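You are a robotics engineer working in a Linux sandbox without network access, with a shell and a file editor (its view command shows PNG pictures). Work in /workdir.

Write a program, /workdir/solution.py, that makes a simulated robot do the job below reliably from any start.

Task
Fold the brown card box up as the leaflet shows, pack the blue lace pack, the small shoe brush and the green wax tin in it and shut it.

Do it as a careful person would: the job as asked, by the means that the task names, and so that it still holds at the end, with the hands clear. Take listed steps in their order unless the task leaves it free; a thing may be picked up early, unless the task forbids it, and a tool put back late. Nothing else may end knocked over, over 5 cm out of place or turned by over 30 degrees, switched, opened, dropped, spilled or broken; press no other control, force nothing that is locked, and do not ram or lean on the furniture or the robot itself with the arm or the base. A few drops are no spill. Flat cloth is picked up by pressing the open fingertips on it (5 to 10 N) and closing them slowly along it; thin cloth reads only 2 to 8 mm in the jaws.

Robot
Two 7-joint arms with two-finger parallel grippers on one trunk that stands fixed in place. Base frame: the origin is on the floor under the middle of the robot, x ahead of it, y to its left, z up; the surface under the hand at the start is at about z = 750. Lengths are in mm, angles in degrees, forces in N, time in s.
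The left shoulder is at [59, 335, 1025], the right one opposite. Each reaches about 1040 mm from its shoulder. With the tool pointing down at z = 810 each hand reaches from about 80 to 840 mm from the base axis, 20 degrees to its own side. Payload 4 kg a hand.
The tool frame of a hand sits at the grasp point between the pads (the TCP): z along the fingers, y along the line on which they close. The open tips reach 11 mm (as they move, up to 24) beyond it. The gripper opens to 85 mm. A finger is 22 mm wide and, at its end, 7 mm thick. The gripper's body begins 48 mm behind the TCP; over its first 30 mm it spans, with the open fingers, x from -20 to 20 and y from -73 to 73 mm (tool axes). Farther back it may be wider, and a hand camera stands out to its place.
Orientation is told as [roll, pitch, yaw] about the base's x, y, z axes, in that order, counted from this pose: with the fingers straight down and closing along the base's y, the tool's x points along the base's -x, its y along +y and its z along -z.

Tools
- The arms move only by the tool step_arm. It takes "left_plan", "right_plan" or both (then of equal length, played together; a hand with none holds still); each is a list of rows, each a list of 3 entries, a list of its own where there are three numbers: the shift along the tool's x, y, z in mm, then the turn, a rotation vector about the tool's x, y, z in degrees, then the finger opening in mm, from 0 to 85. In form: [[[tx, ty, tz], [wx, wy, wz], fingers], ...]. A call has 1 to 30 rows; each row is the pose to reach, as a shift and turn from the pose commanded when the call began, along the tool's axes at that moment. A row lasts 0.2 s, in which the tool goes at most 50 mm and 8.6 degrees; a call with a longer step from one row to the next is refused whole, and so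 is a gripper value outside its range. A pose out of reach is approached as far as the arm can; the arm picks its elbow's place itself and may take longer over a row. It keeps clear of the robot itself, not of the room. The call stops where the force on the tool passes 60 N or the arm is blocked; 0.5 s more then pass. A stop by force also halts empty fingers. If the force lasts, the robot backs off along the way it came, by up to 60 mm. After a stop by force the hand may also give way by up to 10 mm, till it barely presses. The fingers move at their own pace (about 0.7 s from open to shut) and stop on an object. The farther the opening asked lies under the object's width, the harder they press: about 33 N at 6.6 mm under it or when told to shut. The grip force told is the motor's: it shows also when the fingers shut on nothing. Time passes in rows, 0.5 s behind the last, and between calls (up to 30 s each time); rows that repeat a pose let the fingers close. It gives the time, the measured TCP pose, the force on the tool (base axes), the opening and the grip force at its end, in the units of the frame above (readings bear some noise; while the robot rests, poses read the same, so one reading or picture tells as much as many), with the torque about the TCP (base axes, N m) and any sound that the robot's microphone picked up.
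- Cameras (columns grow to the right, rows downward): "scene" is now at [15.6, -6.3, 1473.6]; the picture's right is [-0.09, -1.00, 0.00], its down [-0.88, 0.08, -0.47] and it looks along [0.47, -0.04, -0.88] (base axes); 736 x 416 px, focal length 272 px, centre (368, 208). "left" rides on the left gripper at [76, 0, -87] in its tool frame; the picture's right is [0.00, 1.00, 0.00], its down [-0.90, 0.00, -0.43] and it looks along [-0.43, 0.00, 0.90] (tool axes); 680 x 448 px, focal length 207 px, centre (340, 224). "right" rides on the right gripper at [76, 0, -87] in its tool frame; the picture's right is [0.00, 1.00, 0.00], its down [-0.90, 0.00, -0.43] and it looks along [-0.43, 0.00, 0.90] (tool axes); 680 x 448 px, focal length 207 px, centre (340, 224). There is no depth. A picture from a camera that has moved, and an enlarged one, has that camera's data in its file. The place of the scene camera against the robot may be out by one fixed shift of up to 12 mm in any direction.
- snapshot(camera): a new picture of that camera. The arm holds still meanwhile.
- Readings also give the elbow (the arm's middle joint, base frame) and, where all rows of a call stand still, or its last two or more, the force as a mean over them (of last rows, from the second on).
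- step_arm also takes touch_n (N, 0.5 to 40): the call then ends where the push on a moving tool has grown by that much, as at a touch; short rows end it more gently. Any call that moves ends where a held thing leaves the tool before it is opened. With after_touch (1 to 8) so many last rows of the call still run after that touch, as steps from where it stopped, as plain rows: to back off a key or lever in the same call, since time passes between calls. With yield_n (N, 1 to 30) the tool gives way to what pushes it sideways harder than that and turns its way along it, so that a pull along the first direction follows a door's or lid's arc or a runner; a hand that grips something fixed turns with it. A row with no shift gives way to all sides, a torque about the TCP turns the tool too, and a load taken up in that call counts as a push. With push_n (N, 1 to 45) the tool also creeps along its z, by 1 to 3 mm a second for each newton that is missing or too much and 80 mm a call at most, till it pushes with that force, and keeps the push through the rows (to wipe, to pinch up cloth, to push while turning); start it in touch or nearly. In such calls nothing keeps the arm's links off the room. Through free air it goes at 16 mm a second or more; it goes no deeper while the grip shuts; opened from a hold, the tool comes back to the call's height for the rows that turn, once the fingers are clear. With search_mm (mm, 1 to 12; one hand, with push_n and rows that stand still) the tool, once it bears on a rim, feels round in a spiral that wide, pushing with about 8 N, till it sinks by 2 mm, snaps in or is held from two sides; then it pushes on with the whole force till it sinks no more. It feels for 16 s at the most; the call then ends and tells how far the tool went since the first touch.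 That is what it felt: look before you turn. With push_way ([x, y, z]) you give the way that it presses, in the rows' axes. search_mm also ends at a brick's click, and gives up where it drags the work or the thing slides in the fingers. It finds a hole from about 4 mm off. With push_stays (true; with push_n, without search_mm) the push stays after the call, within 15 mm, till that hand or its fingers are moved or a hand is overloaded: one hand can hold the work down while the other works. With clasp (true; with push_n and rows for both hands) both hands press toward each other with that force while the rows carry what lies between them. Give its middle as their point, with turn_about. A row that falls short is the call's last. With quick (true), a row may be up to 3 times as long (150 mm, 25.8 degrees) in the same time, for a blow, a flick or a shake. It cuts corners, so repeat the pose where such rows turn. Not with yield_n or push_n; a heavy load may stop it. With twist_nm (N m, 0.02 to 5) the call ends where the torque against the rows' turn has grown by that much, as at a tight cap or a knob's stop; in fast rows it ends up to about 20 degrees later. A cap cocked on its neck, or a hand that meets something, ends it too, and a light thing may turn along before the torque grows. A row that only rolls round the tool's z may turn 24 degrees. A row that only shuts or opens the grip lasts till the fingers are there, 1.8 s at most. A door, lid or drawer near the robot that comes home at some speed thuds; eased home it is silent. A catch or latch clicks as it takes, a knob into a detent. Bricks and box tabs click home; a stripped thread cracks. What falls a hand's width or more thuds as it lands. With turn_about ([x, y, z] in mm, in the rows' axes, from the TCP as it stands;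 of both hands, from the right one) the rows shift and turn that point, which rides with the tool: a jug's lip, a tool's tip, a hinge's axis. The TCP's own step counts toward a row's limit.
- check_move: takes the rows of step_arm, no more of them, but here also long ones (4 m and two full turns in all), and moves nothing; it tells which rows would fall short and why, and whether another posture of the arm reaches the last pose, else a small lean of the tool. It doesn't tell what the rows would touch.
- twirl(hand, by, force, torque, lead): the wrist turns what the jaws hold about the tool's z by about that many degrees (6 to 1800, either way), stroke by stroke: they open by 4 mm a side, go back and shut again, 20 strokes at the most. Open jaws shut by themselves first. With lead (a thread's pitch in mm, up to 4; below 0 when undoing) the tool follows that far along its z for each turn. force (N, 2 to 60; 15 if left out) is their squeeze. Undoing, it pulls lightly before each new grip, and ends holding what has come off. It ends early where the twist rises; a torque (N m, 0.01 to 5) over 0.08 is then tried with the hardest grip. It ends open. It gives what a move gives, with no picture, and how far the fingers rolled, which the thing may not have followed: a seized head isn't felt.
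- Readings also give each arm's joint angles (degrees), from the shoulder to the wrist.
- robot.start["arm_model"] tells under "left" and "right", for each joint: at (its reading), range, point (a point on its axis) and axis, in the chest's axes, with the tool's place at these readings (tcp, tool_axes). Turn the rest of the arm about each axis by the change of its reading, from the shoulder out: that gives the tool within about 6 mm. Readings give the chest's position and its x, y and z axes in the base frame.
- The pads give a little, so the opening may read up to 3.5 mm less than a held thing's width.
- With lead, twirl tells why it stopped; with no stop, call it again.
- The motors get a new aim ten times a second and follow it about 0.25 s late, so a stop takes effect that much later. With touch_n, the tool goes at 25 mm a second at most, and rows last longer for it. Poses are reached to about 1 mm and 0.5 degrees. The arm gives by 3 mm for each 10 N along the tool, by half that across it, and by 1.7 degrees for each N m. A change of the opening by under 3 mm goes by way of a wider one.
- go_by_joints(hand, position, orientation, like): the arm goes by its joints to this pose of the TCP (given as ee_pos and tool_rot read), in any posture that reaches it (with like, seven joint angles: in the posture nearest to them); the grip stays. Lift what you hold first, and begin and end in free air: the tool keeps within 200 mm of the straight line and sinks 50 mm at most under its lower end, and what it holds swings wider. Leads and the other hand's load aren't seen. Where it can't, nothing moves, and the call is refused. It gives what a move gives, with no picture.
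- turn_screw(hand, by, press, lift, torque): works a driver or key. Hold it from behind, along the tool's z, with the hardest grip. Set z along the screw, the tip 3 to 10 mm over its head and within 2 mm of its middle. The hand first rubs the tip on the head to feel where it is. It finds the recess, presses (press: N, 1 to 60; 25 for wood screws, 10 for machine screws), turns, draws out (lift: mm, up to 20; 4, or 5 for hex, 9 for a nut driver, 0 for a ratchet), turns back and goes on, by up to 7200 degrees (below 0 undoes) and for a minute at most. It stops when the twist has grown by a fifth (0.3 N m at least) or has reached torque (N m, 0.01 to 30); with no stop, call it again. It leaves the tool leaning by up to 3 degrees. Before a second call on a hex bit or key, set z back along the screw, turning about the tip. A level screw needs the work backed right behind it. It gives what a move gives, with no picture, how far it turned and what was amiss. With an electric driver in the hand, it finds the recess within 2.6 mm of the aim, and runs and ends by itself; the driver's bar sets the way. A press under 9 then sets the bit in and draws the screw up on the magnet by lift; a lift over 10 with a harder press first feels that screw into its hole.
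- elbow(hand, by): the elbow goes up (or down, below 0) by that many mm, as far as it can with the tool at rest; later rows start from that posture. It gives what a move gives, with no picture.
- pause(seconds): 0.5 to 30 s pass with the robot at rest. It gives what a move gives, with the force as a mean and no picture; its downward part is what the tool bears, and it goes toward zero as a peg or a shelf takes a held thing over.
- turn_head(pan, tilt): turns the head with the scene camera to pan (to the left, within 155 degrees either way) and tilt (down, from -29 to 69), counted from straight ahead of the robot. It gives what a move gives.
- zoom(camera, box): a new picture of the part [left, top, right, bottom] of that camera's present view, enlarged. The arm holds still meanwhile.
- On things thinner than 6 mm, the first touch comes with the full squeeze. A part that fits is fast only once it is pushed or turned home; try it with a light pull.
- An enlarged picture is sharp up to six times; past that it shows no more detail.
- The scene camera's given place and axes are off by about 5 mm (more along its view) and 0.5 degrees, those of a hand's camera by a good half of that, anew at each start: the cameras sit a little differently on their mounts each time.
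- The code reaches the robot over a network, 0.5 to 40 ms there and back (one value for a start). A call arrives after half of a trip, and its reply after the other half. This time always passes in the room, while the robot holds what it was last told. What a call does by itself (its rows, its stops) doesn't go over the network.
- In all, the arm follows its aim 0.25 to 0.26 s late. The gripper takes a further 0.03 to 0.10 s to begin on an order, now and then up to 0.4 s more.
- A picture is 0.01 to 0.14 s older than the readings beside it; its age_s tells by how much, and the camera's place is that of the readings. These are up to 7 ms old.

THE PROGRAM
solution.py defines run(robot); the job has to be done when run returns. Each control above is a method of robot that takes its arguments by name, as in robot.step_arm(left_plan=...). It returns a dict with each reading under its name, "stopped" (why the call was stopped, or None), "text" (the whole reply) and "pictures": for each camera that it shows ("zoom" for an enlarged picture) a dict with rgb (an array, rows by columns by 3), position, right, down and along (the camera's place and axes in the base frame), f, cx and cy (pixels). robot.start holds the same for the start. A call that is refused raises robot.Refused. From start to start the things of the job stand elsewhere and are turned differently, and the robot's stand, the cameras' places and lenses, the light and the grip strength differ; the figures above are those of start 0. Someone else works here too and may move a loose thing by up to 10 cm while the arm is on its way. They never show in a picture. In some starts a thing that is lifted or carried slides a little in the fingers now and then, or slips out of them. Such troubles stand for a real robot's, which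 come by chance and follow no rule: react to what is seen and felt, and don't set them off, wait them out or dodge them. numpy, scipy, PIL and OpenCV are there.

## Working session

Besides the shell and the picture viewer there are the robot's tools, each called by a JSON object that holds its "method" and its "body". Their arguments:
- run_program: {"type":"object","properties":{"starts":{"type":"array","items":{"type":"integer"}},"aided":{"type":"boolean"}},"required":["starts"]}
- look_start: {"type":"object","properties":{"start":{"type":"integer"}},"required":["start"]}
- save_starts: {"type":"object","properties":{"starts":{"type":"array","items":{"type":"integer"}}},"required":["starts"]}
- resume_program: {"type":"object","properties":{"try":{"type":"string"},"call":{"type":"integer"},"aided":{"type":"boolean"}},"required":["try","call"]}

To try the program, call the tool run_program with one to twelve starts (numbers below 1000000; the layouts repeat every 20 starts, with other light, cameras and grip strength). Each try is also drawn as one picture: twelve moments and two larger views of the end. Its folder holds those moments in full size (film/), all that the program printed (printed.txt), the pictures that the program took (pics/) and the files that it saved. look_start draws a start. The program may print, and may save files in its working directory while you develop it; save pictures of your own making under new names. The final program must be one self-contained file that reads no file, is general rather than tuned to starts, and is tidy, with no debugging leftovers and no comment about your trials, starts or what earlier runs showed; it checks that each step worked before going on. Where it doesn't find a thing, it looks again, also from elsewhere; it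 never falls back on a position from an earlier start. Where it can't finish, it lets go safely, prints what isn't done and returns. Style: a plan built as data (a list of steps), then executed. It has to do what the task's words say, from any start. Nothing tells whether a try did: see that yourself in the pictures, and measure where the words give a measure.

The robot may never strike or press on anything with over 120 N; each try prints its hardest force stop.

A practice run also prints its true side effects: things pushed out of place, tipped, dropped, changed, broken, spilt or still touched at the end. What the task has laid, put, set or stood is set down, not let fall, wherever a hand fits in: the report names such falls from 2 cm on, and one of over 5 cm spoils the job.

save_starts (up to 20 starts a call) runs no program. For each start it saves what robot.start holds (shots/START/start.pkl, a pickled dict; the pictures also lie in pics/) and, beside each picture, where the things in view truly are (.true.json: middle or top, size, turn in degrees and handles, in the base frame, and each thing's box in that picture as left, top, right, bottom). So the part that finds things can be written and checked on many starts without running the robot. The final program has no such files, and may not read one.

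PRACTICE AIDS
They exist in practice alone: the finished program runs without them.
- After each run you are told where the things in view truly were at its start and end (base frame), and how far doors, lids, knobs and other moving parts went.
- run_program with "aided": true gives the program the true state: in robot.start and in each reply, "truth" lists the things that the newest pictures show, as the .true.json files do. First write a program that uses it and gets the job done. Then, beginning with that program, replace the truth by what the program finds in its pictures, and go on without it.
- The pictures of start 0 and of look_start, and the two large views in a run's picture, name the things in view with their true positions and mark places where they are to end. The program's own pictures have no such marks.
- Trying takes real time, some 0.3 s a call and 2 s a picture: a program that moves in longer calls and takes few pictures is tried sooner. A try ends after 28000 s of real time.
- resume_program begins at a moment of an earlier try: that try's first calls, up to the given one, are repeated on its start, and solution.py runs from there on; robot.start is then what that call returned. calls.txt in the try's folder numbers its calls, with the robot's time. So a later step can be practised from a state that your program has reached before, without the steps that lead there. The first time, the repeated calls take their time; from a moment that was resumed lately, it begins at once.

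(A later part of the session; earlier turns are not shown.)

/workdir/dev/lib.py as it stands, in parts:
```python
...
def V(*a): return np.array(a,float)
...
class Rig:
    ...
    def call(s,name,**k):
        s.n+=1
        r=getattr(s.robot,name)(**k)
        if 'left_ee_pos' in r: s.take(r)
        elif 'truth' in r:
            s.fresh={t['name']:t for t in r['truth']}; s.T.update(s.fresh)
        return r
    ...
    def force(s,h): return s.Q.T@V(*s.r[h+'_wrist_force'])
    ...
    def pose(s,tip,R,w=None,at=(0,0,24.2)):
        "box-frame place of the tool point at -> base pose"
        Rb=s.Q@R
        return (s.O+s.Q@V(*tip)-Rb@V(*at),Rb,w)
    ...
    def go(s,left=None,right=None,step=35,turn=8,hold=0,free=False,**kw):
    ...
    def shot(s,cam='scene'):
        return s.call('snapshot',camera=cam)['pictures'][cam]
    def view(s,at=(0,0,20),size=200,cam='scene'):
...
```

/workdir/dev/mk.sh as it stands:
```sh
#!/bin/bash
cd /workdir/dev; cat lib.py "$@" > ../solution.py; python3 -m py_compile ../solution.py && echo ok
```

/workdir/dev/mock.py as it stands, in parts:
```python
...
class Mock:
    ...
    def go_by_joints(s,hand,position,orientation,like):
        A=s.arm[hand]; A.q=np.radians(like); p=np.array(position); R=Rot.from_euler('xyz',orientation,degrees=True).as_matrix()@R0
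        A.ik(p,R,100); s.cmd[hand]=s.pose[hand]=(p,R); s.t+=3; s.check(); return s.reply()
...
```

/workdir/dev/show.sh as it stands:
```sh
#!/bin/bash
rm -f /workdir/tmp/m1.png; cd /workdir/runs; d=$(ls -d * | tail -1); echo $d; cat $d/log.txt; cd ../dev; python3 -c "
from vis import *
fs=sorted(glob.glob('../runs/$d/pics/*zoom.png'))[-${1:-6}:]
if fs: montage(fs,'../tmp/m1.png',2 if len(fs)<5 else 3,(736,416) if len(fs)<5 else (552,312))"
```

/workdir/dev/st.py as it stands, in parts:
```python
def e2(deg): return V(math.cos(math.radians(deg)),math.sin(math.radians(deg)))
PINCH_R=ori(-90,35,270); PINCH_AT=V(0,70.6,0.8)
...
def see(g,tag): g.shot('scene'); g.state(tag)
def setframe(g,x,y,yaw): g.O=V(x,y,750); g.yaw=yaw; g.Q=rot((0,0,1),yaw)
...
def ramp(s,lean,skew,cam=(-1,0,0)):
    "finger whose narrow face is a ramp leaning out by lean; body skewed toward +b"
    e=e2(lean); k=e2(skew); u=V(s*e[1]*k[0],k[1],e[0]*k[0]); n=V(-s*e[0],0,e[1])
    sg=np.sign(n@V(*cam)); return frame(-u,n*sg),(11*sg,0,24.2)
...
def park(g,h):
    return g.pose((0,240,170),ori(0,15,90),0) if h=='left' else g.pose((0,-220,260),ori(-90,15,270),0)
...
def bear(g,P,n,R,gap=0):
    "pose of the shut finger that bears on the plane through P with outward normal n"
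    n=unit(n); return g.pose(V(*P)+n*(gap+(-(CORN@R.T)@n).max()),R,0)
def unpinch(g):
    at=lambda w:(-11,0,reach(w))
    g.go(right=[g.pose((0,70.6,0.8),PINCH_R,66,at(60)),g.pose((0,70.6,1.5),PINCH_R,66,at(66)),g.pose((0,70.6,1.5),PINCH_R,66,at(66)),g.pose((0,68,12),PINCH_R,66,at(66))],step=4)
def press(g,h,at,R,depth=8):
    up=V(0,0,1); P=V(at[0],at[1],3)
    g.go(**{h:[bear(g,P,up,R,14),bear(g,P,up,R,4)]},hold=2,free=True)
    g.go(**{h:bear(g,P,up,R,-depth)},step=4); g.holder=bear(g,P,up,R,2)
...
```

```bash
/workdir/dev/show.sh
```

```text
022_start0
   J  [15 21 -9 103 -14 51 -14] [-52 18 -43 95 -3 74 101]
#6 grip t=160.1 L[51.1 216.1 93.6] F[1 0 0] w0 R[90.7 -35.4 16.9] F[-0.2 0.3 -0.3] w3.1/28 | SF=73 SN=68 EbF=89 EbN=88 EfF=89 | box[-0.0 1.0 2.0] y0 t0
#8 lift t=162.1 L[50.7 194.2 6.5] F[0 -0 -1] w0 R[89.4 -36.9 38.7] F[-0.4 -0.7 -0.7] w3.1/28 | BW=1 SF=73 EbF=89 EbN=88 EfF=89 EfN=82 LID=1 | box[-1.0 1.0 20.0] y0 t5
#10 under t=162.8 L[50.8 176.2 6.5] F[0 -0 -0] w0 R[89.4 -36.7 38.6] F[-0.6 0.5 -0.5] w3.1/27 | BW=1 SF=73 EbF=89 EbN=88 EfF=89 EfN=82 LID=1 | box[-1.0 1.0 20.0] y0 t5
#14 fw30 t=164.8 L[49.8 163.1 36.8] F[-0 1 -2] w0 R[87.6 -34.8 17.4] F[-1.7 -1.0 8.1] w3.1/28 | SF=88 EbF=89 EbN=88 EfF=89 EfN=82 FW=25 WT=9 IW=8 | box[-0.0 1.0 1.0] y0 t0
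#16 fw78 t=166.5 L[50.0 101.8 84.6] F[-0 1 -1] w0 R[87.7 -34.9 17.4] F[-0.6 -0.9 7.8] w3.1/28 | SF=88 EbF=89 EbN=88 EfF=89 EfN=82 FW=72 WT=7 IW=6 | box[-0.0 1.0 1.0] y0 t0
#19 r30 t=167.9 L[20.3 72.1 80.6] F[-0 2 2] w15 R[88.1 -36.4 17.1] F[-0.6 -3.6 9.1] w3.1/28 | SF=88 SN=68 EbF=89 EbN=88 EfF=90 EfN=94 FW=91 WT=12 IW=10 | box[1.0 -2.0 1.0] y1 t0
#22 r90 t=170.2 L[11.8 57.5 48.8] F[0 2 4] w42 R[88.1 -36.4 17.1] F[-0.9 -2.8 7.8] w3.1/27 | SF=88 SN=78 EbF=89 EbN=88 EfF=100 EfN=117 FW=91 WT=64 IW=12 | box[1.0 -2.0 1.0] y1 t0
#25 r135 t=171.6 L[3.9 56.8 37.1] F[1 -0 20] w39 R[87.7 -36.3 17.2] F[-1.8 -2.4 8.1] w3.1/28 | SF=88 SN=92 EbF=89 EbN=88 EfF=97 EfN=119 FW=91 WT=81 IW=18 | box[0.0 -2.0 1.0] y1 t0
#28 r175 t=173.5 L[3.2 58.3 42.8] F[9 -7 32] w34 R[87.5 -36.0 17.1] F[-0.6 -1.4 7.9] w3.1/28 | SF=88 SN=92 EbF=89 EbN=88 EfF=94 EfN=117 FW=90 WT=78 IW=23 | box[0.0 -1.0 1.0] y1 t0
#30 pinch t=174.8 L[2.9 58.6 43.3] F[6 -1 35] w34 R[87.5 -36.0 17.1] F[-0.8 -1.9 7.8] w3.1/28 | SF=88 SN=92 EbF=89 EbN=88 EfF=92 EfN=116 FW=90 WT=74 IW=29 | box[0.0 -1.0 1.0] y1 t0
brown card box wall top [-1.3 75.0 49.0]
brown card box inner wall [-1.2 68.0 51.0]
brown card box left back ear [88.3 -73.5 26.0]
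brown card box front wall [-1.3 75.0 1.0]
brown card box left side [86.0 -0.5 1.0]
brown card box left front ear [85.7 73.5 26.0]
brown card box right front ear [-87.2 70.5 26.0]
brown card box back wall [1.4 -78.0 1.0]
brown card box right side [-87.0 -2.5 1.0]
brown card box right back ear [-84.7 -75.5 26.0]
brown card box left lid wing [84.4 -196.6 2.0]
```

View /workdir/tmp/m1.png

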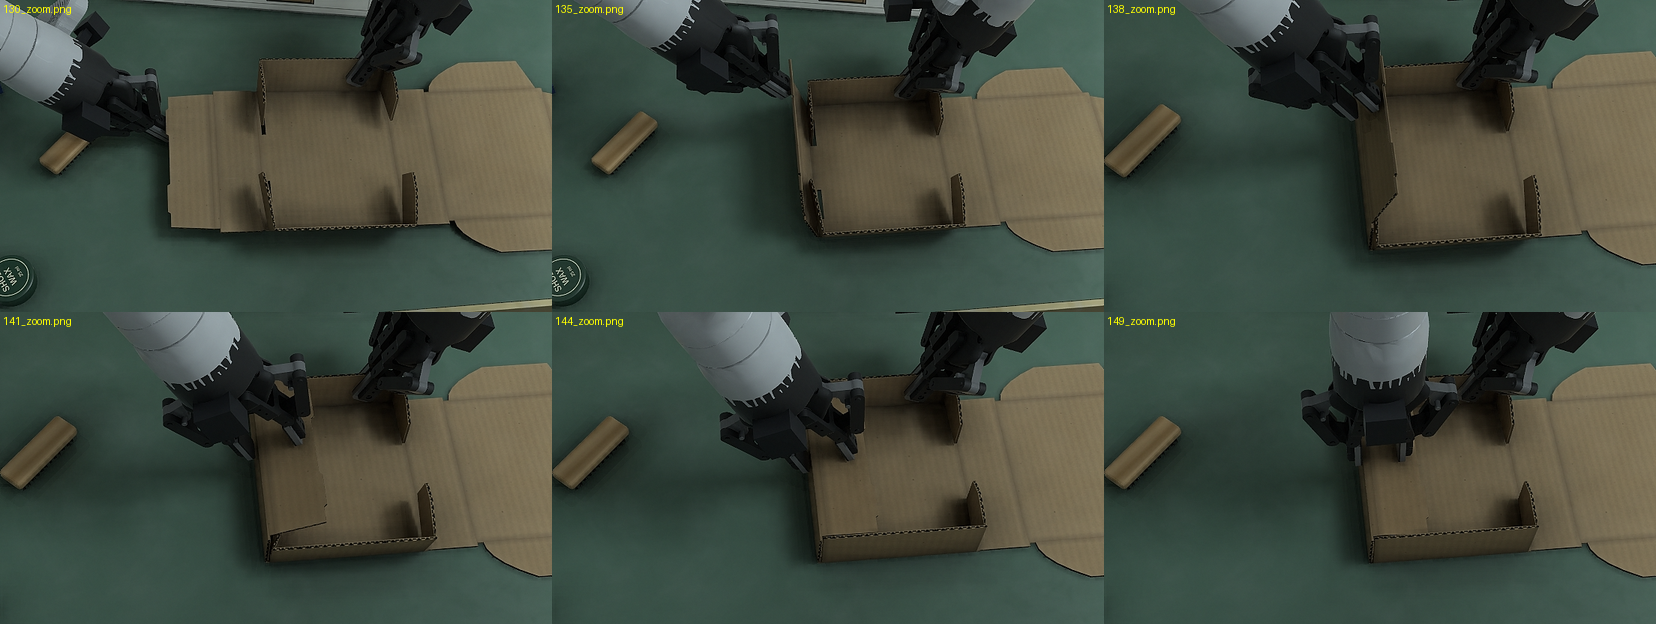

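```bash
cd /workdir/dev
cat > e2.py <<'E'
def run(robot,x0=430,y0=-150):
    g=Rig(robot); g.shot('scene'); setframe(g,x0,y0,0)
    g.w['right']=50; g.w['left']=0
    unpinch(g)
    g.go(right=g.pose((0,10,30),PINCH_R,0)); press(g,'right',(0,-35),PINCH_R); see(g,'press')
    s=-1
    R,at=ramp(s,18,12); b=38
    def on(phi,gap=0,up=0,side=0):
        e=e2(phi); n=V(s*e[1],0,-e[0]); r=np.interp(phi,[90,135],[22,34])
        return bear(g,V(s*(86.5+r*e[0]),b+side,1.5+r*e[1]+up)+1.5*n,n,R,gap)
    g.go(left=[on(90,44,90,40),on(90,40,25),on(90,38)],free=True)
    g.go(left=[on(90)]+[on(p) for p in (100,110,120,128,134,138)],step=9); see(g,'over')
    for p in (144,150,156,162,168):
        g.go(left=on(p),hold=1); see(g,'p%d'%p)
        if np.linalg.norm(g.force('left'))>22: break
    g.view((-60,0,20),250)
    g.call('pause',seconds=6); see(g,'held')
    g.go(left=[on(p) for p in (135,120,105,90)]+[on(90,22),on(90,26,80),park(g,'left')],step=20); see(g,'rest')
E
./mk.sh st.py e2.py
```

```text
ok
```

{"method": "resume_program", "body": {"try": "019_start0", "call": 35, "aided": true}}

```text
start 0: the program ran to its end; ended at 70 s after 25 calls; force stops 0; side effects: kit box is still touched; picture: runs/023_start0/film.png
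truly, at the start (base frame, mm): brown card box middle [478.0, -141.0, 751.0], turned 169.0 degrees; blue lace pack middle [572.0, 273.0, 759.0], turned 110.0 degrees; brown card box inside top [478.0, -143.0, 753.0], turned 169.0 degrees; small shoe brush middle [479.0, 139.0, 760.0], turned -42.0 degrees; green wax tin middle [315.0, 201.0, 760.0], turned 30.0 degrees; brown card box back wall middle [460.0, -240.0, 751.0], turned to -0.0 degrees (shut 90.0, open 0.0); brown card box left side middle [587.0, -162.0, 751.0], turned to 0.0 degrees (shut 90.0, open 0.0); brown card box left back ear middle [568.0, -260.0, 751.0], turned to 0.0 degrees (shut 90.0, open 0.0); brown card box front wall middle [497.0, -42.0, 751.0], turned to -0.0 degrees (shut 90.0, open 0.0); brown card box right side middle [370.0, -120.0, 751.0], turned to 0.0 degrees (shut 90.0, open 0.0); brown card box left front ear middle [606.0, -61.0, 751.0], turned to -0.0 degrees (shut 90.0, open 0.0); brown card box lid middle [442.0, -334.0, 751.0], turned to 0.0 degrees (shut 90.0, open 0.0); brown card box right back ear middle [351.0, -219.0, 751.0], turned to 0.0 degrees (shut 90.0, open 0.0); brown card box left lid wing middle [540.0, -355.0, 751.0], turned to 0.0 degrees (shut 90.0, open 0.0); brown card box wall top middle [502.0, -15.0, 751.0], turned to -0.0 degrees (shut 90.0, open 0.0); brown card box inner wall middle [507.0, 11.0, 751.0], turned to 0.0 degrees (shut 90.0, open 0.0)
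truly, at the end (base frame, mm): brown card box middle [434.0, -148.0, 751.0], turned 178.0 degrees; blue lace pack middle [572.0, 273.0, 759.0], turned 110.0 degrees; brown card box inside top [434.0, -150.0, 753.0], turned 178.0 degrees; small shoe brush middle [479.0, 139.0, 760.0], turned -42.0 degrees; green wax tin middle [315.0, 201.0, 760.0], turned 30.0 degrees; brown card box back wall middle [431.0, -249.0, 752.0], turned to 0.2 degrees (shut 90.0, open 0.0); brown card box right side middle [349.0, -146.0, 776.0], turned to 92.8 degrees (shut 90.0, open 0.0); brown card box right back ear middle [330.0, -240.0, 776.0], turned to -36.3 degrees (shut 90.0, open 0.0); brown card box left back ear middle [534.0, -251.0, 769.0], turned to -0.0 degrees (shut 90.0, open 0.0); brown card box left side middle [537.0, -151.0, 769.0], turned to 46.8 degrees (shut 90.0, open 0.0); brown card box lid middle [429.0, -344.0, 752.0], turned to -0.2 degrees (shut 90.0, open 0.0); brown card box front wall middle [437.0, -47.0, 752.0], turned to 0.1 degrees (shut 90.0, open 0.0); brown card box right front ear middle [334.0, -49.0, 776.0], turned to -36.3 degrees (shut 90.0, open 0.0); brown card box right lid wing middle [328.0, -345.0, 752.0], turned to 0.3 degrees (shut 90.0, open 0.0); brown card box left lid wing middle [529.0, -350.0, 752.0], turned to 0.5 degrees (shut 90.0, open 0.0); brown card box wall top middle [438.0, -20.0, 752.0], turned to -0.0 degrees (shut 90.0, open 0.0)
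truly, parts that move: brown card box back wall turns from 90 (shut) to 0 (open) degrees: -0 at the start, -0.2 to 0.2 on the way, 0.2 at the end; brown card box left side turns from 90 (shut) to 0 (open) degrees: 0 at the start, 0 to 46.9 on the way, 46.8 at the end; brown card box left back ear turns from 90 (shut) to 0 (open) degrees: 0 at the start, 0 to 0 on the way, -0 at the end; brown card box front wall turns from 90 (shut) to 0 (open) degrees: -0 at the start, -0 to 0.6 on the way, 0.1 at the end; brown card box right side turns from 90 (shut) to 0 (open) degrees: 0 at the start, 0 to 157.5 on the way, 92.8 at the end; brown card box left front ear turns from 90 (shut) to 0 (open) degrees: -0 at the start, -0 to 0.1 on the way, 0.1 at the end; brown card box lid turns from 90 (shut) to 0 (open) degrees: 0 at the start, -0.2 to 0.1 on the way, -0.2 at the end; brown card box right back ear turns from 90 (shut) to 0 (open) degrees: 0 at the start, -67.6 to 0 on the way, -36.3 at the end
```

```bash
/workdir/dev/show.sh
```

```text
023_start0
#6 press t=46.8 L[-0.9 239.2 169.8] F[-1 -0 -1] w0 R[-0.0 -35.9 8.3] F[-0.3 -1.2 18.5] w0.3/23 | SF=47 SN=46 | box[0.0 2.0 1.0] y0 t0
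   resync left [1.4 1.1 0.9]
#9 over t=53.1 L[-66.7 38.0 28.7] F[-4 0 0] w0 R[2.4 -35.5 8.5] F[1.5 0.7 17.7] w0.3/24 | SF=47 SN=132 | box[4.0 2.0 1.0] y-1 t0
#11 p144 t=54.1 L[-64.7 37.9 26.7] F[-4 2 2] w0 R[2.4 -35.5 8.5] F[2.2 -0.4 17.5] w0.3/23 | SF=47 SN=136 EbN=-2 EfN=-2 | box[4.0 2.0 1.0] y-1 t0
#13 p150 t=55.0 L[-62.3 37.9 24.9] F[-7 2 4] w0 R[2.4 -35.6 8.5] F[2.1 0.6 18.1] w0.3/23 | SF=47 SN=140 EbN=-10 EfN=-10 | box[4.0 2.0 1.0] y-1 t0
#15 p156 t=55.9 L[-60.4 37.9 22.1] F[-9 4 9] w0 R[2.5 -35.7 8.5] F[1.9 -0.4 17.5] w0.3/23 | SF=47 SN=144 EbN=-19 EfN=-19 | box[4.0 2.0 1.0] y-1 t0
#17 p162 t=56.9 L[-58.6 37.8 19.9] F[-9 4 12] w0 R[2.7 -35.8 8.5] F[1.6 0.3 17.8] w0.3/23 | SF=47 SN=148 EbN=-30 EfN=-30 | box[4.0 2.0 1.0] y-2 t0
#19 p168 t=57.8 L[-56.8 37.7 17.1] F[-8 2 10] w0 R[2.8 -35.9 8.5] F[1.7 -0.3 17.2] w0.3/23 | SF=47 SN=153 EbN=-48 EfN=-48 | box[4.0 2.0 1.0] y-2 t0
#23 held t=64.4 L[-55.1 37.7 14.4] F[-4 1 6] w0 R[2.7 -35.9 8.5] F[1.6 -0.8 19.1] w0.3/23 | SF=47 SN=158 EbN=-68 EfN=-68 | box[4.0 2.0 1.0] y-2 t0
#25 rest t=69.9 L[0.1 240.6 169.3] F[-0 -1 0] w0 R[2.7 -35.8 8.5] F[1.9 -0.2 17.6] w0.3/23 | SF=47 SN=93 EbN=-36 EfN=-36 | box[4.0 2.0 1.0] y-2 t0
```

```bash
cd /workdir; ls; ls dev; cat dev/lib.py
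```

```text
__pycache__
dev
pics
runs
shots
solution.py
start0
tmp
tools_sum.py
dry.py
e1.py
e2.py
lib.py
mk.sh
mock.py
show.sh
st.py
vis.py
import numpy as np, json, pickle, math
from scipy.spatial.transform import Rotation as Rot
R0=np.diag([-1.,1.,-1.])
_log=open('log.txt','w')
def log(*a):
    print(*a,file=_log,flush=True)
def V(*a): return np.array(a,float)
def unit(v): v=np.asarray(v,float); return v/np.linalg.norm(v)
def rot(axis,deg): return Rot.from_rotvec(unit(axis)*math.radians(deg)).as_matrix()
def rpy2R(rpy): return Rot.from_euler('xyz',rpy,degrees=True).as_matrix()@R0
def R2rpy(R): return Rot.from_matrix(R@R0.T).as_euler('xyz',degrees=True)
def ori(yaw=0,lean=0,toward=0):
    "hand turned by yaw, its body leaning by lean toward the bearing toward"
    t=math.radians(toward)
    return rot((-math.sin(t),math.cos(t),0),lean)@rot((0,0,1),yaw)@R0
def reach(w): return 11+math.sqrt(57.5**2-(37-(85-w)/2)**2)-44
def f1(v): return '['+' '.join('%.1f'%x for x in v)+']'
def f0(v): return '['+' '.join('%.0f'%x for x in v)+']'
SHORT={'back wall':'BW','left side':'SF','right side':'SN','left back ear':'EbF','right back ear':'EbN','left front ear':'EfF','right front ear':'EfN','front wall':'FW','wall top':'WT','inner wall':'IW','lid':'LID','lid flap':'FL','left lid wing':'WF','right lid wing':'WN'}
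class Rig:
    def __init__(s,robot):
        s.robot=robot; s.r=robot.start; s.cmd={}; s.w={}; s.T={}; s.n=0
        for h in ('left','right'):
            s.sync(h); s.w[h]=min(85,s.r[h+'_width'])
        s.take(s.r)
        s.O=V(0,0,0); s.Q=np.eye(3)
    def take(s,r):
        s.r=r
        s.fresh={t['name']:t for t in r.get('truth',[])}
        s.T.update(s.fresh)
        if r.get('stopped'): log('   stopped:',r['stopped'][:200])
        for l in r['text'].split('\n'):
            if 'sound' in l or 'heard' in l: log('   ',l)
        return r
    def call(s,name,**k):
        s.n+=1
        r=getattr(s.robot,name)(**k)
        if 'left_ee_pos' in r: s.take(r)
        elif 'truth' in r:
            s.fresh={t['name']:t for t in r['truth']}; s.T.update(s.fresh)
        return r
    def meas(s,h): return V(*s.r[h+'_ee_pos']),rpy2R(s.r[h+'_tool_rot'])
    def sync(s,h): s.cmd[h]=s.meas(h)
    def frame_truth(s):
        t=s.T['brown card box']; s.O=V(t['centre'][0],t['centre'][1],750)
        P=[(s.T['brown card box '+n]['pivot'],s.T['brown card box '+n]['axis']) for n in ('front wall','back wall') if 'brown card box '+n in s.fresh]
        s.yaw=(t['yaw']-180+180)%360-180; s.Q=rot((0,0,1),s.yaw)
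    def tip(s,h,measured=True):
        p,R=s.meas(h) if measured else s.cmd[h]
        return s.Q.T@(p+R[:,2]*24.2-s.O)
    def force(s,h): return s.Q.T@V(*s.r[h+'_wrist_force'])
    def state(s,tag=''):
        if type(s.robot).__name__=='Mock': return s.robot.flush(tag)
        a=' '.join('%s=%.0f'%(v,s.fresh['brown card box '+k]['now']) for k,v in SHORT.items() if 'brown card box '+k in s.fresh and abs(s.fresh['brown card box '+k]['now'])>0.6)
        b=s.fresh.get('brown card box')
        bs='' if not b else 'box%s y%.0f t%.0f'%(f1(s.Q.T@(V(*b['centre'])-s.O)),(b['yaw']-180-s.yaw+180)%360-180,b['tilt'])
        log('#%d %s t=%.1f L%s F%s w%.0f R%s F%s w%.1f/%.0f | %s | %s'%(s.n,tag,s.r['time'],f1(s.tip('left')),f0(s.force('left')),s.r['left_width'],f1(s.tip('right')),f1(s.force('right')),s.r['right_width'],s.r['right_grasp_force'],a,bs))
    def pose(s,tip,R,w=None,at=(0,0,24.2)):
        "box-frame place of the tool point at -> base pose"
        Rb=s.Q@R
        return (s.O+s.Q@V(*tip)-Rb@V(*at),Rb,w)
    def dense(s,h,way,step,turn):
        p,R=s.cmd[h]; w=s.w[h]; out=[]
        for (p1,R1,w1) in way:
            w1=w if w1 is None else w1
            rv=Rot.from_matrix(R.T@R1).as_rotvec()
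            a,b=p+R[:,2]*24.2,p1+R1[:,2]*24.2
            n=max(1,math.ceil(np.linalg.norm(p1-p)/step-1e-6),math.ceil(np.degrees(np.linalg.norm(rv))/turn-1e-6))
            for i in range(1,n+1):
                Ri=R@Rot.from_rotvec(rv*i/n).as_matrix()
                out.append((a+(b-a)*i/n-Ri[:,2]*24.2,Ri,w1))
            p,R,w=p1,R1,w1
        return out
    def go(s,left=None,right=None,step=35,turn=8,hold=0,free=False,**kw):
        P={h:s.dense(h,way if isinstance(way,list) else [way],step,turn) for h,way in (('left',left),('right',right)) if way is not None}
        n=max(len(v) for v in P.values())+hold
        for v in P.values(): v+= [v[-1]]*(n-len(v))
        for k in range(0,n,30):
            a={}
            for h,v in P.items():
                p0,Rc=s.cmd[h]
                a[h+'_plan']=[[(Rc.T@(p-p0)).tolist(),np.degrees(Rot.from_matrix(Rc.T@R).as_rotvec()).tolist(),float(w)] for p,R,w in v[k:k+30]]
            r=s.call('step_arm',**a,**kw)
            for h,v in P.items():
                seg=v[k:k+30]; p,R,w=seg[-1]; m=s.meas(h)[0]; Rc=s.cmd[h][1]
                if r.get('stopped'):
                    pts=[s.cmd[h]]+[q[:2] for q in seg]; best=None
                    for (a0,Ra),(a1,Rb) in zip(pts,pts[1:]):
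                        d=a1-a0; t=np.clip((m-a0)@d/max(d@d,1e-9),0,1); e=np.linalg.norm(a0+t*d-m)
                        if best is None or e<best[0]: best=(e,a0+t*d,Ra@Rot.from_rotvec(t*Rot.from_matrix(Ra.T@Rb).as_rotvec()).as_matrix())
                    p,R=best[1:] if best[0]<3 else s.meas(h)
                if 'push_n' in kw:
                    u=Rc@V(*kw.get('push_way',(0,0,1))); p=p+u*((m-p)@u+kw['push_n']*(0.15+0.15*(u@Rc[:,2])**2))
                s.cmd[h]=(p,R); s.w[h]=w
                if 'yield_n' in kw: s.sync(h)
                e=m-s.cmd[h][0]
                if np.linalg.norm(e)>14 and np.linalg.norm(s.r[h+'_wrist_force'])<10:
                    log('   !! short',h,f1(e),s.r[h+'_joint angles'],[l for l in r['text'].split('\n') if not l.startswith(('left_','right_','chest','head','time'))]); raise RuntimeError('short')
                elif np.linalg.norm(e)>1.5 and np.linalg.norm(s.r[h+'_wrist_force'])<1.8 and not r.get('stopped') and free:
                    log('   resync',h,f1(e)); s.cmd[h]=(m,R)
            if r.get('stopped') and 'touch_n' not in kw: raise RuntimeError('stopped')
            if r.get('stopped'): break
        return r
    def home(s,h,pose,like):
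        s.call('go_by_joints',hand=h,position=pose[0].tolist(),orientation=R2rpy(pose[1]).tolist(),like=list(like)); s.cmd[h]=pose[:2]
    def way(s,h,d): return (s.cmd[h][1].T@s.Q@unit(d)).tolist()
    def boxnow(s):
        return s.Q.T@(V(*s.T['brown card box']['centre'])-s.O)
    def shot(s,cam='scene'):
        return s.call('snapshot',camera=cam)['pictures'][cam]
    def view(s,at=(0,0,20),size=200,cam='scene'):
        "zoom on a box-frame point"
        c=s.cams[cam] if cam=='scene' and hasattr(s,'cams') else s.shot(cam)
        if cam=='scene': s.cams={'scene':c}
        d=s.O+s.Q@V(*at)-c['position']; z=d@c['along']
        u,v=c['cx']+c['f']*(d@c['right'])/z,c['cy']+c['f']*(d@c['down'])/z
        H,W=c['rgb'].shape[:2]; hh=c['f']*size/z/2; hw=hh*W/H
        box=[int(max(0,u-hw)),int(max(0,v-hh)),int(min(W,u+hw)),int(min(H,v+hh))]
        return s.call('zoom',camera=cam,box=box)['pictures']['zoom']
```

```bash
cd /workdir/dev; cat st.py; echo ------; cat e2.py; echo -----
```

```text
def e2(deg): return V(math.cos(math.radians(deg)),math.sin(math.radians(deg)))
PINCH_R=ori(-90,35,270); PINCH_AT=V(0,70.6,0.8)
def J(g,tag=''): log('   J',tag,f0(g.r['left_joint angles']),f0(g.r['right_joint angles']))
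def see(g,tag): g.shot('scene'); g.state(tag)
def setframe(g,x,y,yaw): g.O=V(x,y,750); g.yaw=yaw; g.Q=rot((0,0,1),yaw)
def pinch_pose(g,lift=0,M=np.eye(3),pivot=(0,0,0),w=50):
    p=V(*pivot)+M@(PINCH_AT-V(*pivot))+V(0,0,lift)
    return g.pose(p,M@PINCH_R,w,(-11,0,reach(58)))
def pinch(g):
    R=PINCH_R; at=lambda w:(-11,0,reach(w))
    g.go(right=g.pose((0,70.6,60),R,72,at(72)),free=True)
    g.go(right=g.pose((0,70.6,8),R,72,at(72)),free=True,hold=1)
    g.go(right=g.pose((0,70.6,-4),R,72,at(72)),step=2,touch_n=3)
    g.go(right=[g.pose((0,70.6,0),R,w,at(max(w,58))) for w in (68,63,58,50)],hold=3); g.state('pinched')
def carry(g,x,y,yaw):
    a=pinch_pose(g,6); setframe(g,x,y,yaw)
    g.go(right=[a,pinch_pose(g,6),pinch_pose(g,0)],step=20,turn=4); see(g,'carried')
def frame(z,x):
    z=unit(z); x=unit(V(*x)-z*(V(*x)@z)); return np.column_stack([x,np.cross(z,x),z])
def ramp(s,lean,skew,cam=(-1,0,0)):
    "finger whose narrow face is a ramp leaning out by lean; body skewed toward +b"
    e=e2(lean); k=e2(skew); u=V(s*e[1]*k[0],k[1],e[0]*k[0]); n=V(-s*e[0],0,e[1])
    sg=np.sign(n@V(*cam)); return frame(-u,n*sg),(11*sg,0,24.2)
def side_tip(s,phi,b,lean,m=18,pre=0):
    e=e2(phi); P=V(86.5,1.5)+1.5*V(e[1],-e[0])+48*e-m*e2(max(phi,90-lean))
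    return V(s*(P[0]-pre),b,P[1])
def park(g,h):
    return g.pose((0,240,170),ori(0,15,90),0) if h=='left' else g.pose((0,-220,260),ori(-90,15,270),0)
def raise_side(g,s,pivot_a):
    lean=27; R,at=ramp(s,lean,32 if s>0 else 8); piv=V(-s*pivot_a,0,0); b=52
    t0=math.degrees(math.asin(33/(145+pivot_a)))
    def both(phi,t,out=0,pre=0,up=0,lift=0,side=0):
        M=rot((0,1,0),-s*t)
        p=piv+M@(side_tip(s,phi,b,lean,pre=pre)+V(s*out,side,0)-piv)+V(0,0,up)
        return g.pose(p,R,0,at),pinch_pose(g,lift,M,piv)
    l,r=both(0,t0,out=20,up=90,side=60); g.go(left=l,right=r,free=True)
    g.go(left=[both(0,t0,out=16,up=30)[0],both(0,t0,out=14)[0],both(0,t0,out=2)[0]],step=20,hold=1); see(g,'under')
    for chunk in ((4,8,12,16,20),(25,30,35,40,45),(52,60,68,76,84,92,100)):
        P=[both(phi,t0*max(0,1-phi/38),pre=3,lift=-6*min(1,phi/45)) for phi in chunk]
        g.go(left=[p[0] for p in P],right=[p[1] for p in P]); see(g,'phi%d'%chunk[-1])
    J(g); g.view((0,0,20),350)
    g.go(left=[both(phi,0)[0] for phi in (80,60,45)]+[both(45,0,out=18)[0],both(45,0,out=28,up=90,side=40)[0],park(g,'left')],step=25)
    g.go(right=pinch_pose(g,0)); see(g,'rest')
TIP=V(0,0,24.2)
CORN=np.array([(x,y,0) for x in (-11,11) for y in (-6.5,6.5)]+[(x,y,-8) for x in (-7,7) for y in (-13,13)],float)
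def bear(g,P,n,R,gap=0):
    "pose of the shut finger that bears on the plane through P with outward normal n"
    n=unit(n); return g.pose(V(*P)+n*(gap+(-(CORN@R.T)@n).max()),R,0)
def unpinch(g):
    at=lambda w:(-11,0,reach(w))
    g.go(right=[g.pose((0,70.6,0.8),PINCH_R,66,at(60)),g.pose((0,70.6,1.5),PINCH_R,66,at(66)),g.pose((0,70.6,1.5),PINCH_R,66,at(66)),g.pose((0,68,12),PINCH_R,66,at(66))],step=4)
def press(g,h,at,R,depth=8):
    up=V(0,0,1); P=V(at[0],at[1],3)
    g.go(**{h:[bear(g,P,up,R,14),bear(g,P,up,R,4)]},hold=2,free=True)
    g.go(**{h:bear(g,P,up,R,-depth)},step=4); g.holder=bear(g,P,up,R,2)
def overfold(g,s,hold):
    R,at=ramp(s,22,30 if s>0 else 12); b=38
    def on(phi,gap=0,up=0,side=0):
        e=e2(phi); n=V(s*e[1],0,-e[0]); r=np.interp(phi,[90,135],[22,31])
        return bear(g,V(s*(86.5+r*e[0]),b+side,1.5+r*e[1]+up)+1.5*n,n,R,gap)
    g.go(left=[on(90,44,90,40),on(90,40,25),on(90,38)],free=True)
    g.go(left=[on(90)]+[on(p) for p in (100,110,120,128,134,138)],step=9); see(g,'over')
    g.call('pause',seconds=hold); see(g,'held')
    g.go(left=[on(p) for p in (120,105,90)]+[on(90,22),on(90,26,80),park(g,'left')],step=20); see(g,'rest')
def ear(g,h,s,t,phi,top,hold,yaw):
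    e=e2(phi); er=V(s*e[0],0,e[1]); ni=V(-s*e[1],0,e[0]); B=V(0,t,0); rho=43 if t>0 else 38
    R=ori(yaw,6,0)
    def on(eps,gap=0,up=0):
        c=e2(eps); o=B*c[1]-ni*c[0]
        return bear(g,V(s*86.5,74*t,1.5)+(21+up)*er+rho*(B*c[0]+ni*c[1])+1.5*o,o,R,gap)
    g.go(**{h:[on(0,24,70),on(0,20)]},free=True)
    g.go(**{h:[on(x) for x in np.linspace(0,top,15)]}); see(g,'ear')
    if hold: g.call('pause',seconds=hold)
    g.go(**{h:[on(x) for x in np.linspace(top,62,6)[1:]]+[on(62,4,75)]}); see(g,'rest')
def side_grip(g,s,phi,w,up=0,lift=0,pitch=0,b=-35,r=15):
    e=e2(phi); er=V(s*e[0],0,e[1]); k=e2(25); u=er*k[0]+V(0,-k[1],0)
    R=frame(-u,(0,1,0)); M=rot((1,0,0),pitch); piv=V(0,-306,0)
    return g.pose(piv+M@(V(s*86.5,b,1.5)+r*er+up*u-piv)+V(0,0,lift),M@R,w)
def front_tip(g,phi,a,lean=40,m=16,out=0,up=0,lift=0):
    e=e2(phi); P=V(76.5,1.5)+1.5*V(e[1],-e[0])+105*e-m*e2(max(phi,90-lean))
    return g.pose((a,P[0]+out,P[1]+up+lift),ori(180,lean,90),0,(0,6.5,24.2))
def roll_pose(g,sig,a=-8,r=33,w=None,extra=0,dz=0):
    lean=np.interp(sig,[0,60,135,180],[35,27,22,0])
    d=lambda x:V(-e2(x)[1],e2(x)[0])
    P=V(76.5,49.5)+7*d(sig/2)+r*d(sig)+1.5*e2(sig)
    R=ori(180,lean,90)
    back=6.5*np.clip((90+lean-sig-20)/40,0,1)
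    if w is None: w=min(42,(78+extra-P[0])/e2(lean)[0]-back)
    return g.pose((a,P[0],P[1]+dz),R,w,(0,w/2+back,reach(w)))
------
def run(robot,x0=430,y0=-150):
    g=Rig(robot); g.shot('scene'); setframe(g,x0,y0,0)
    g.w['right']=50; g.w['left']=0
    unpinch(g)
    g.go(right=g.pose((0,10,30),PINCH_R,0)); press(g,'right',(0,-35),PINCH_R); see(g,'press')
    s=-1
    R,at=ramp(s,18,12); b=38
    def on(phi,gap=0,up=0,side=0):
        e=e2(phi); n=V(s*e[1],0,-e[0]); r=np.interp(phi,[90,135],[22,34])
        return bear(g,V(s*(86.5+r*e[0]),b+side,1.5+r*e[1]+up)+1.5*n,n,R,gap)
    g.go(left=[on(90,44,90,40),on(90,40,25),on(90,38)],free=True)
    g.go(left=[on(90)]+[on(p) for p in (100,110,120,128,134,138)],step=9); see(g,'over')
    for p in (144,150,156,162,168):
        g.go(left=on(p),hold=1); see(g,'p%d'%p)
        if np.linalg.norm(g.force('left'))>22: break
    g.view((-60,0,20),250)
    g.call('pause',seconds=6); see(g,'held')
    g.go(left=[on(p) for p in (135,120,105,90)]+[on(90,22),on(90,26,80),park(g,'left')],step=20); see(g,'rest')
-----
```

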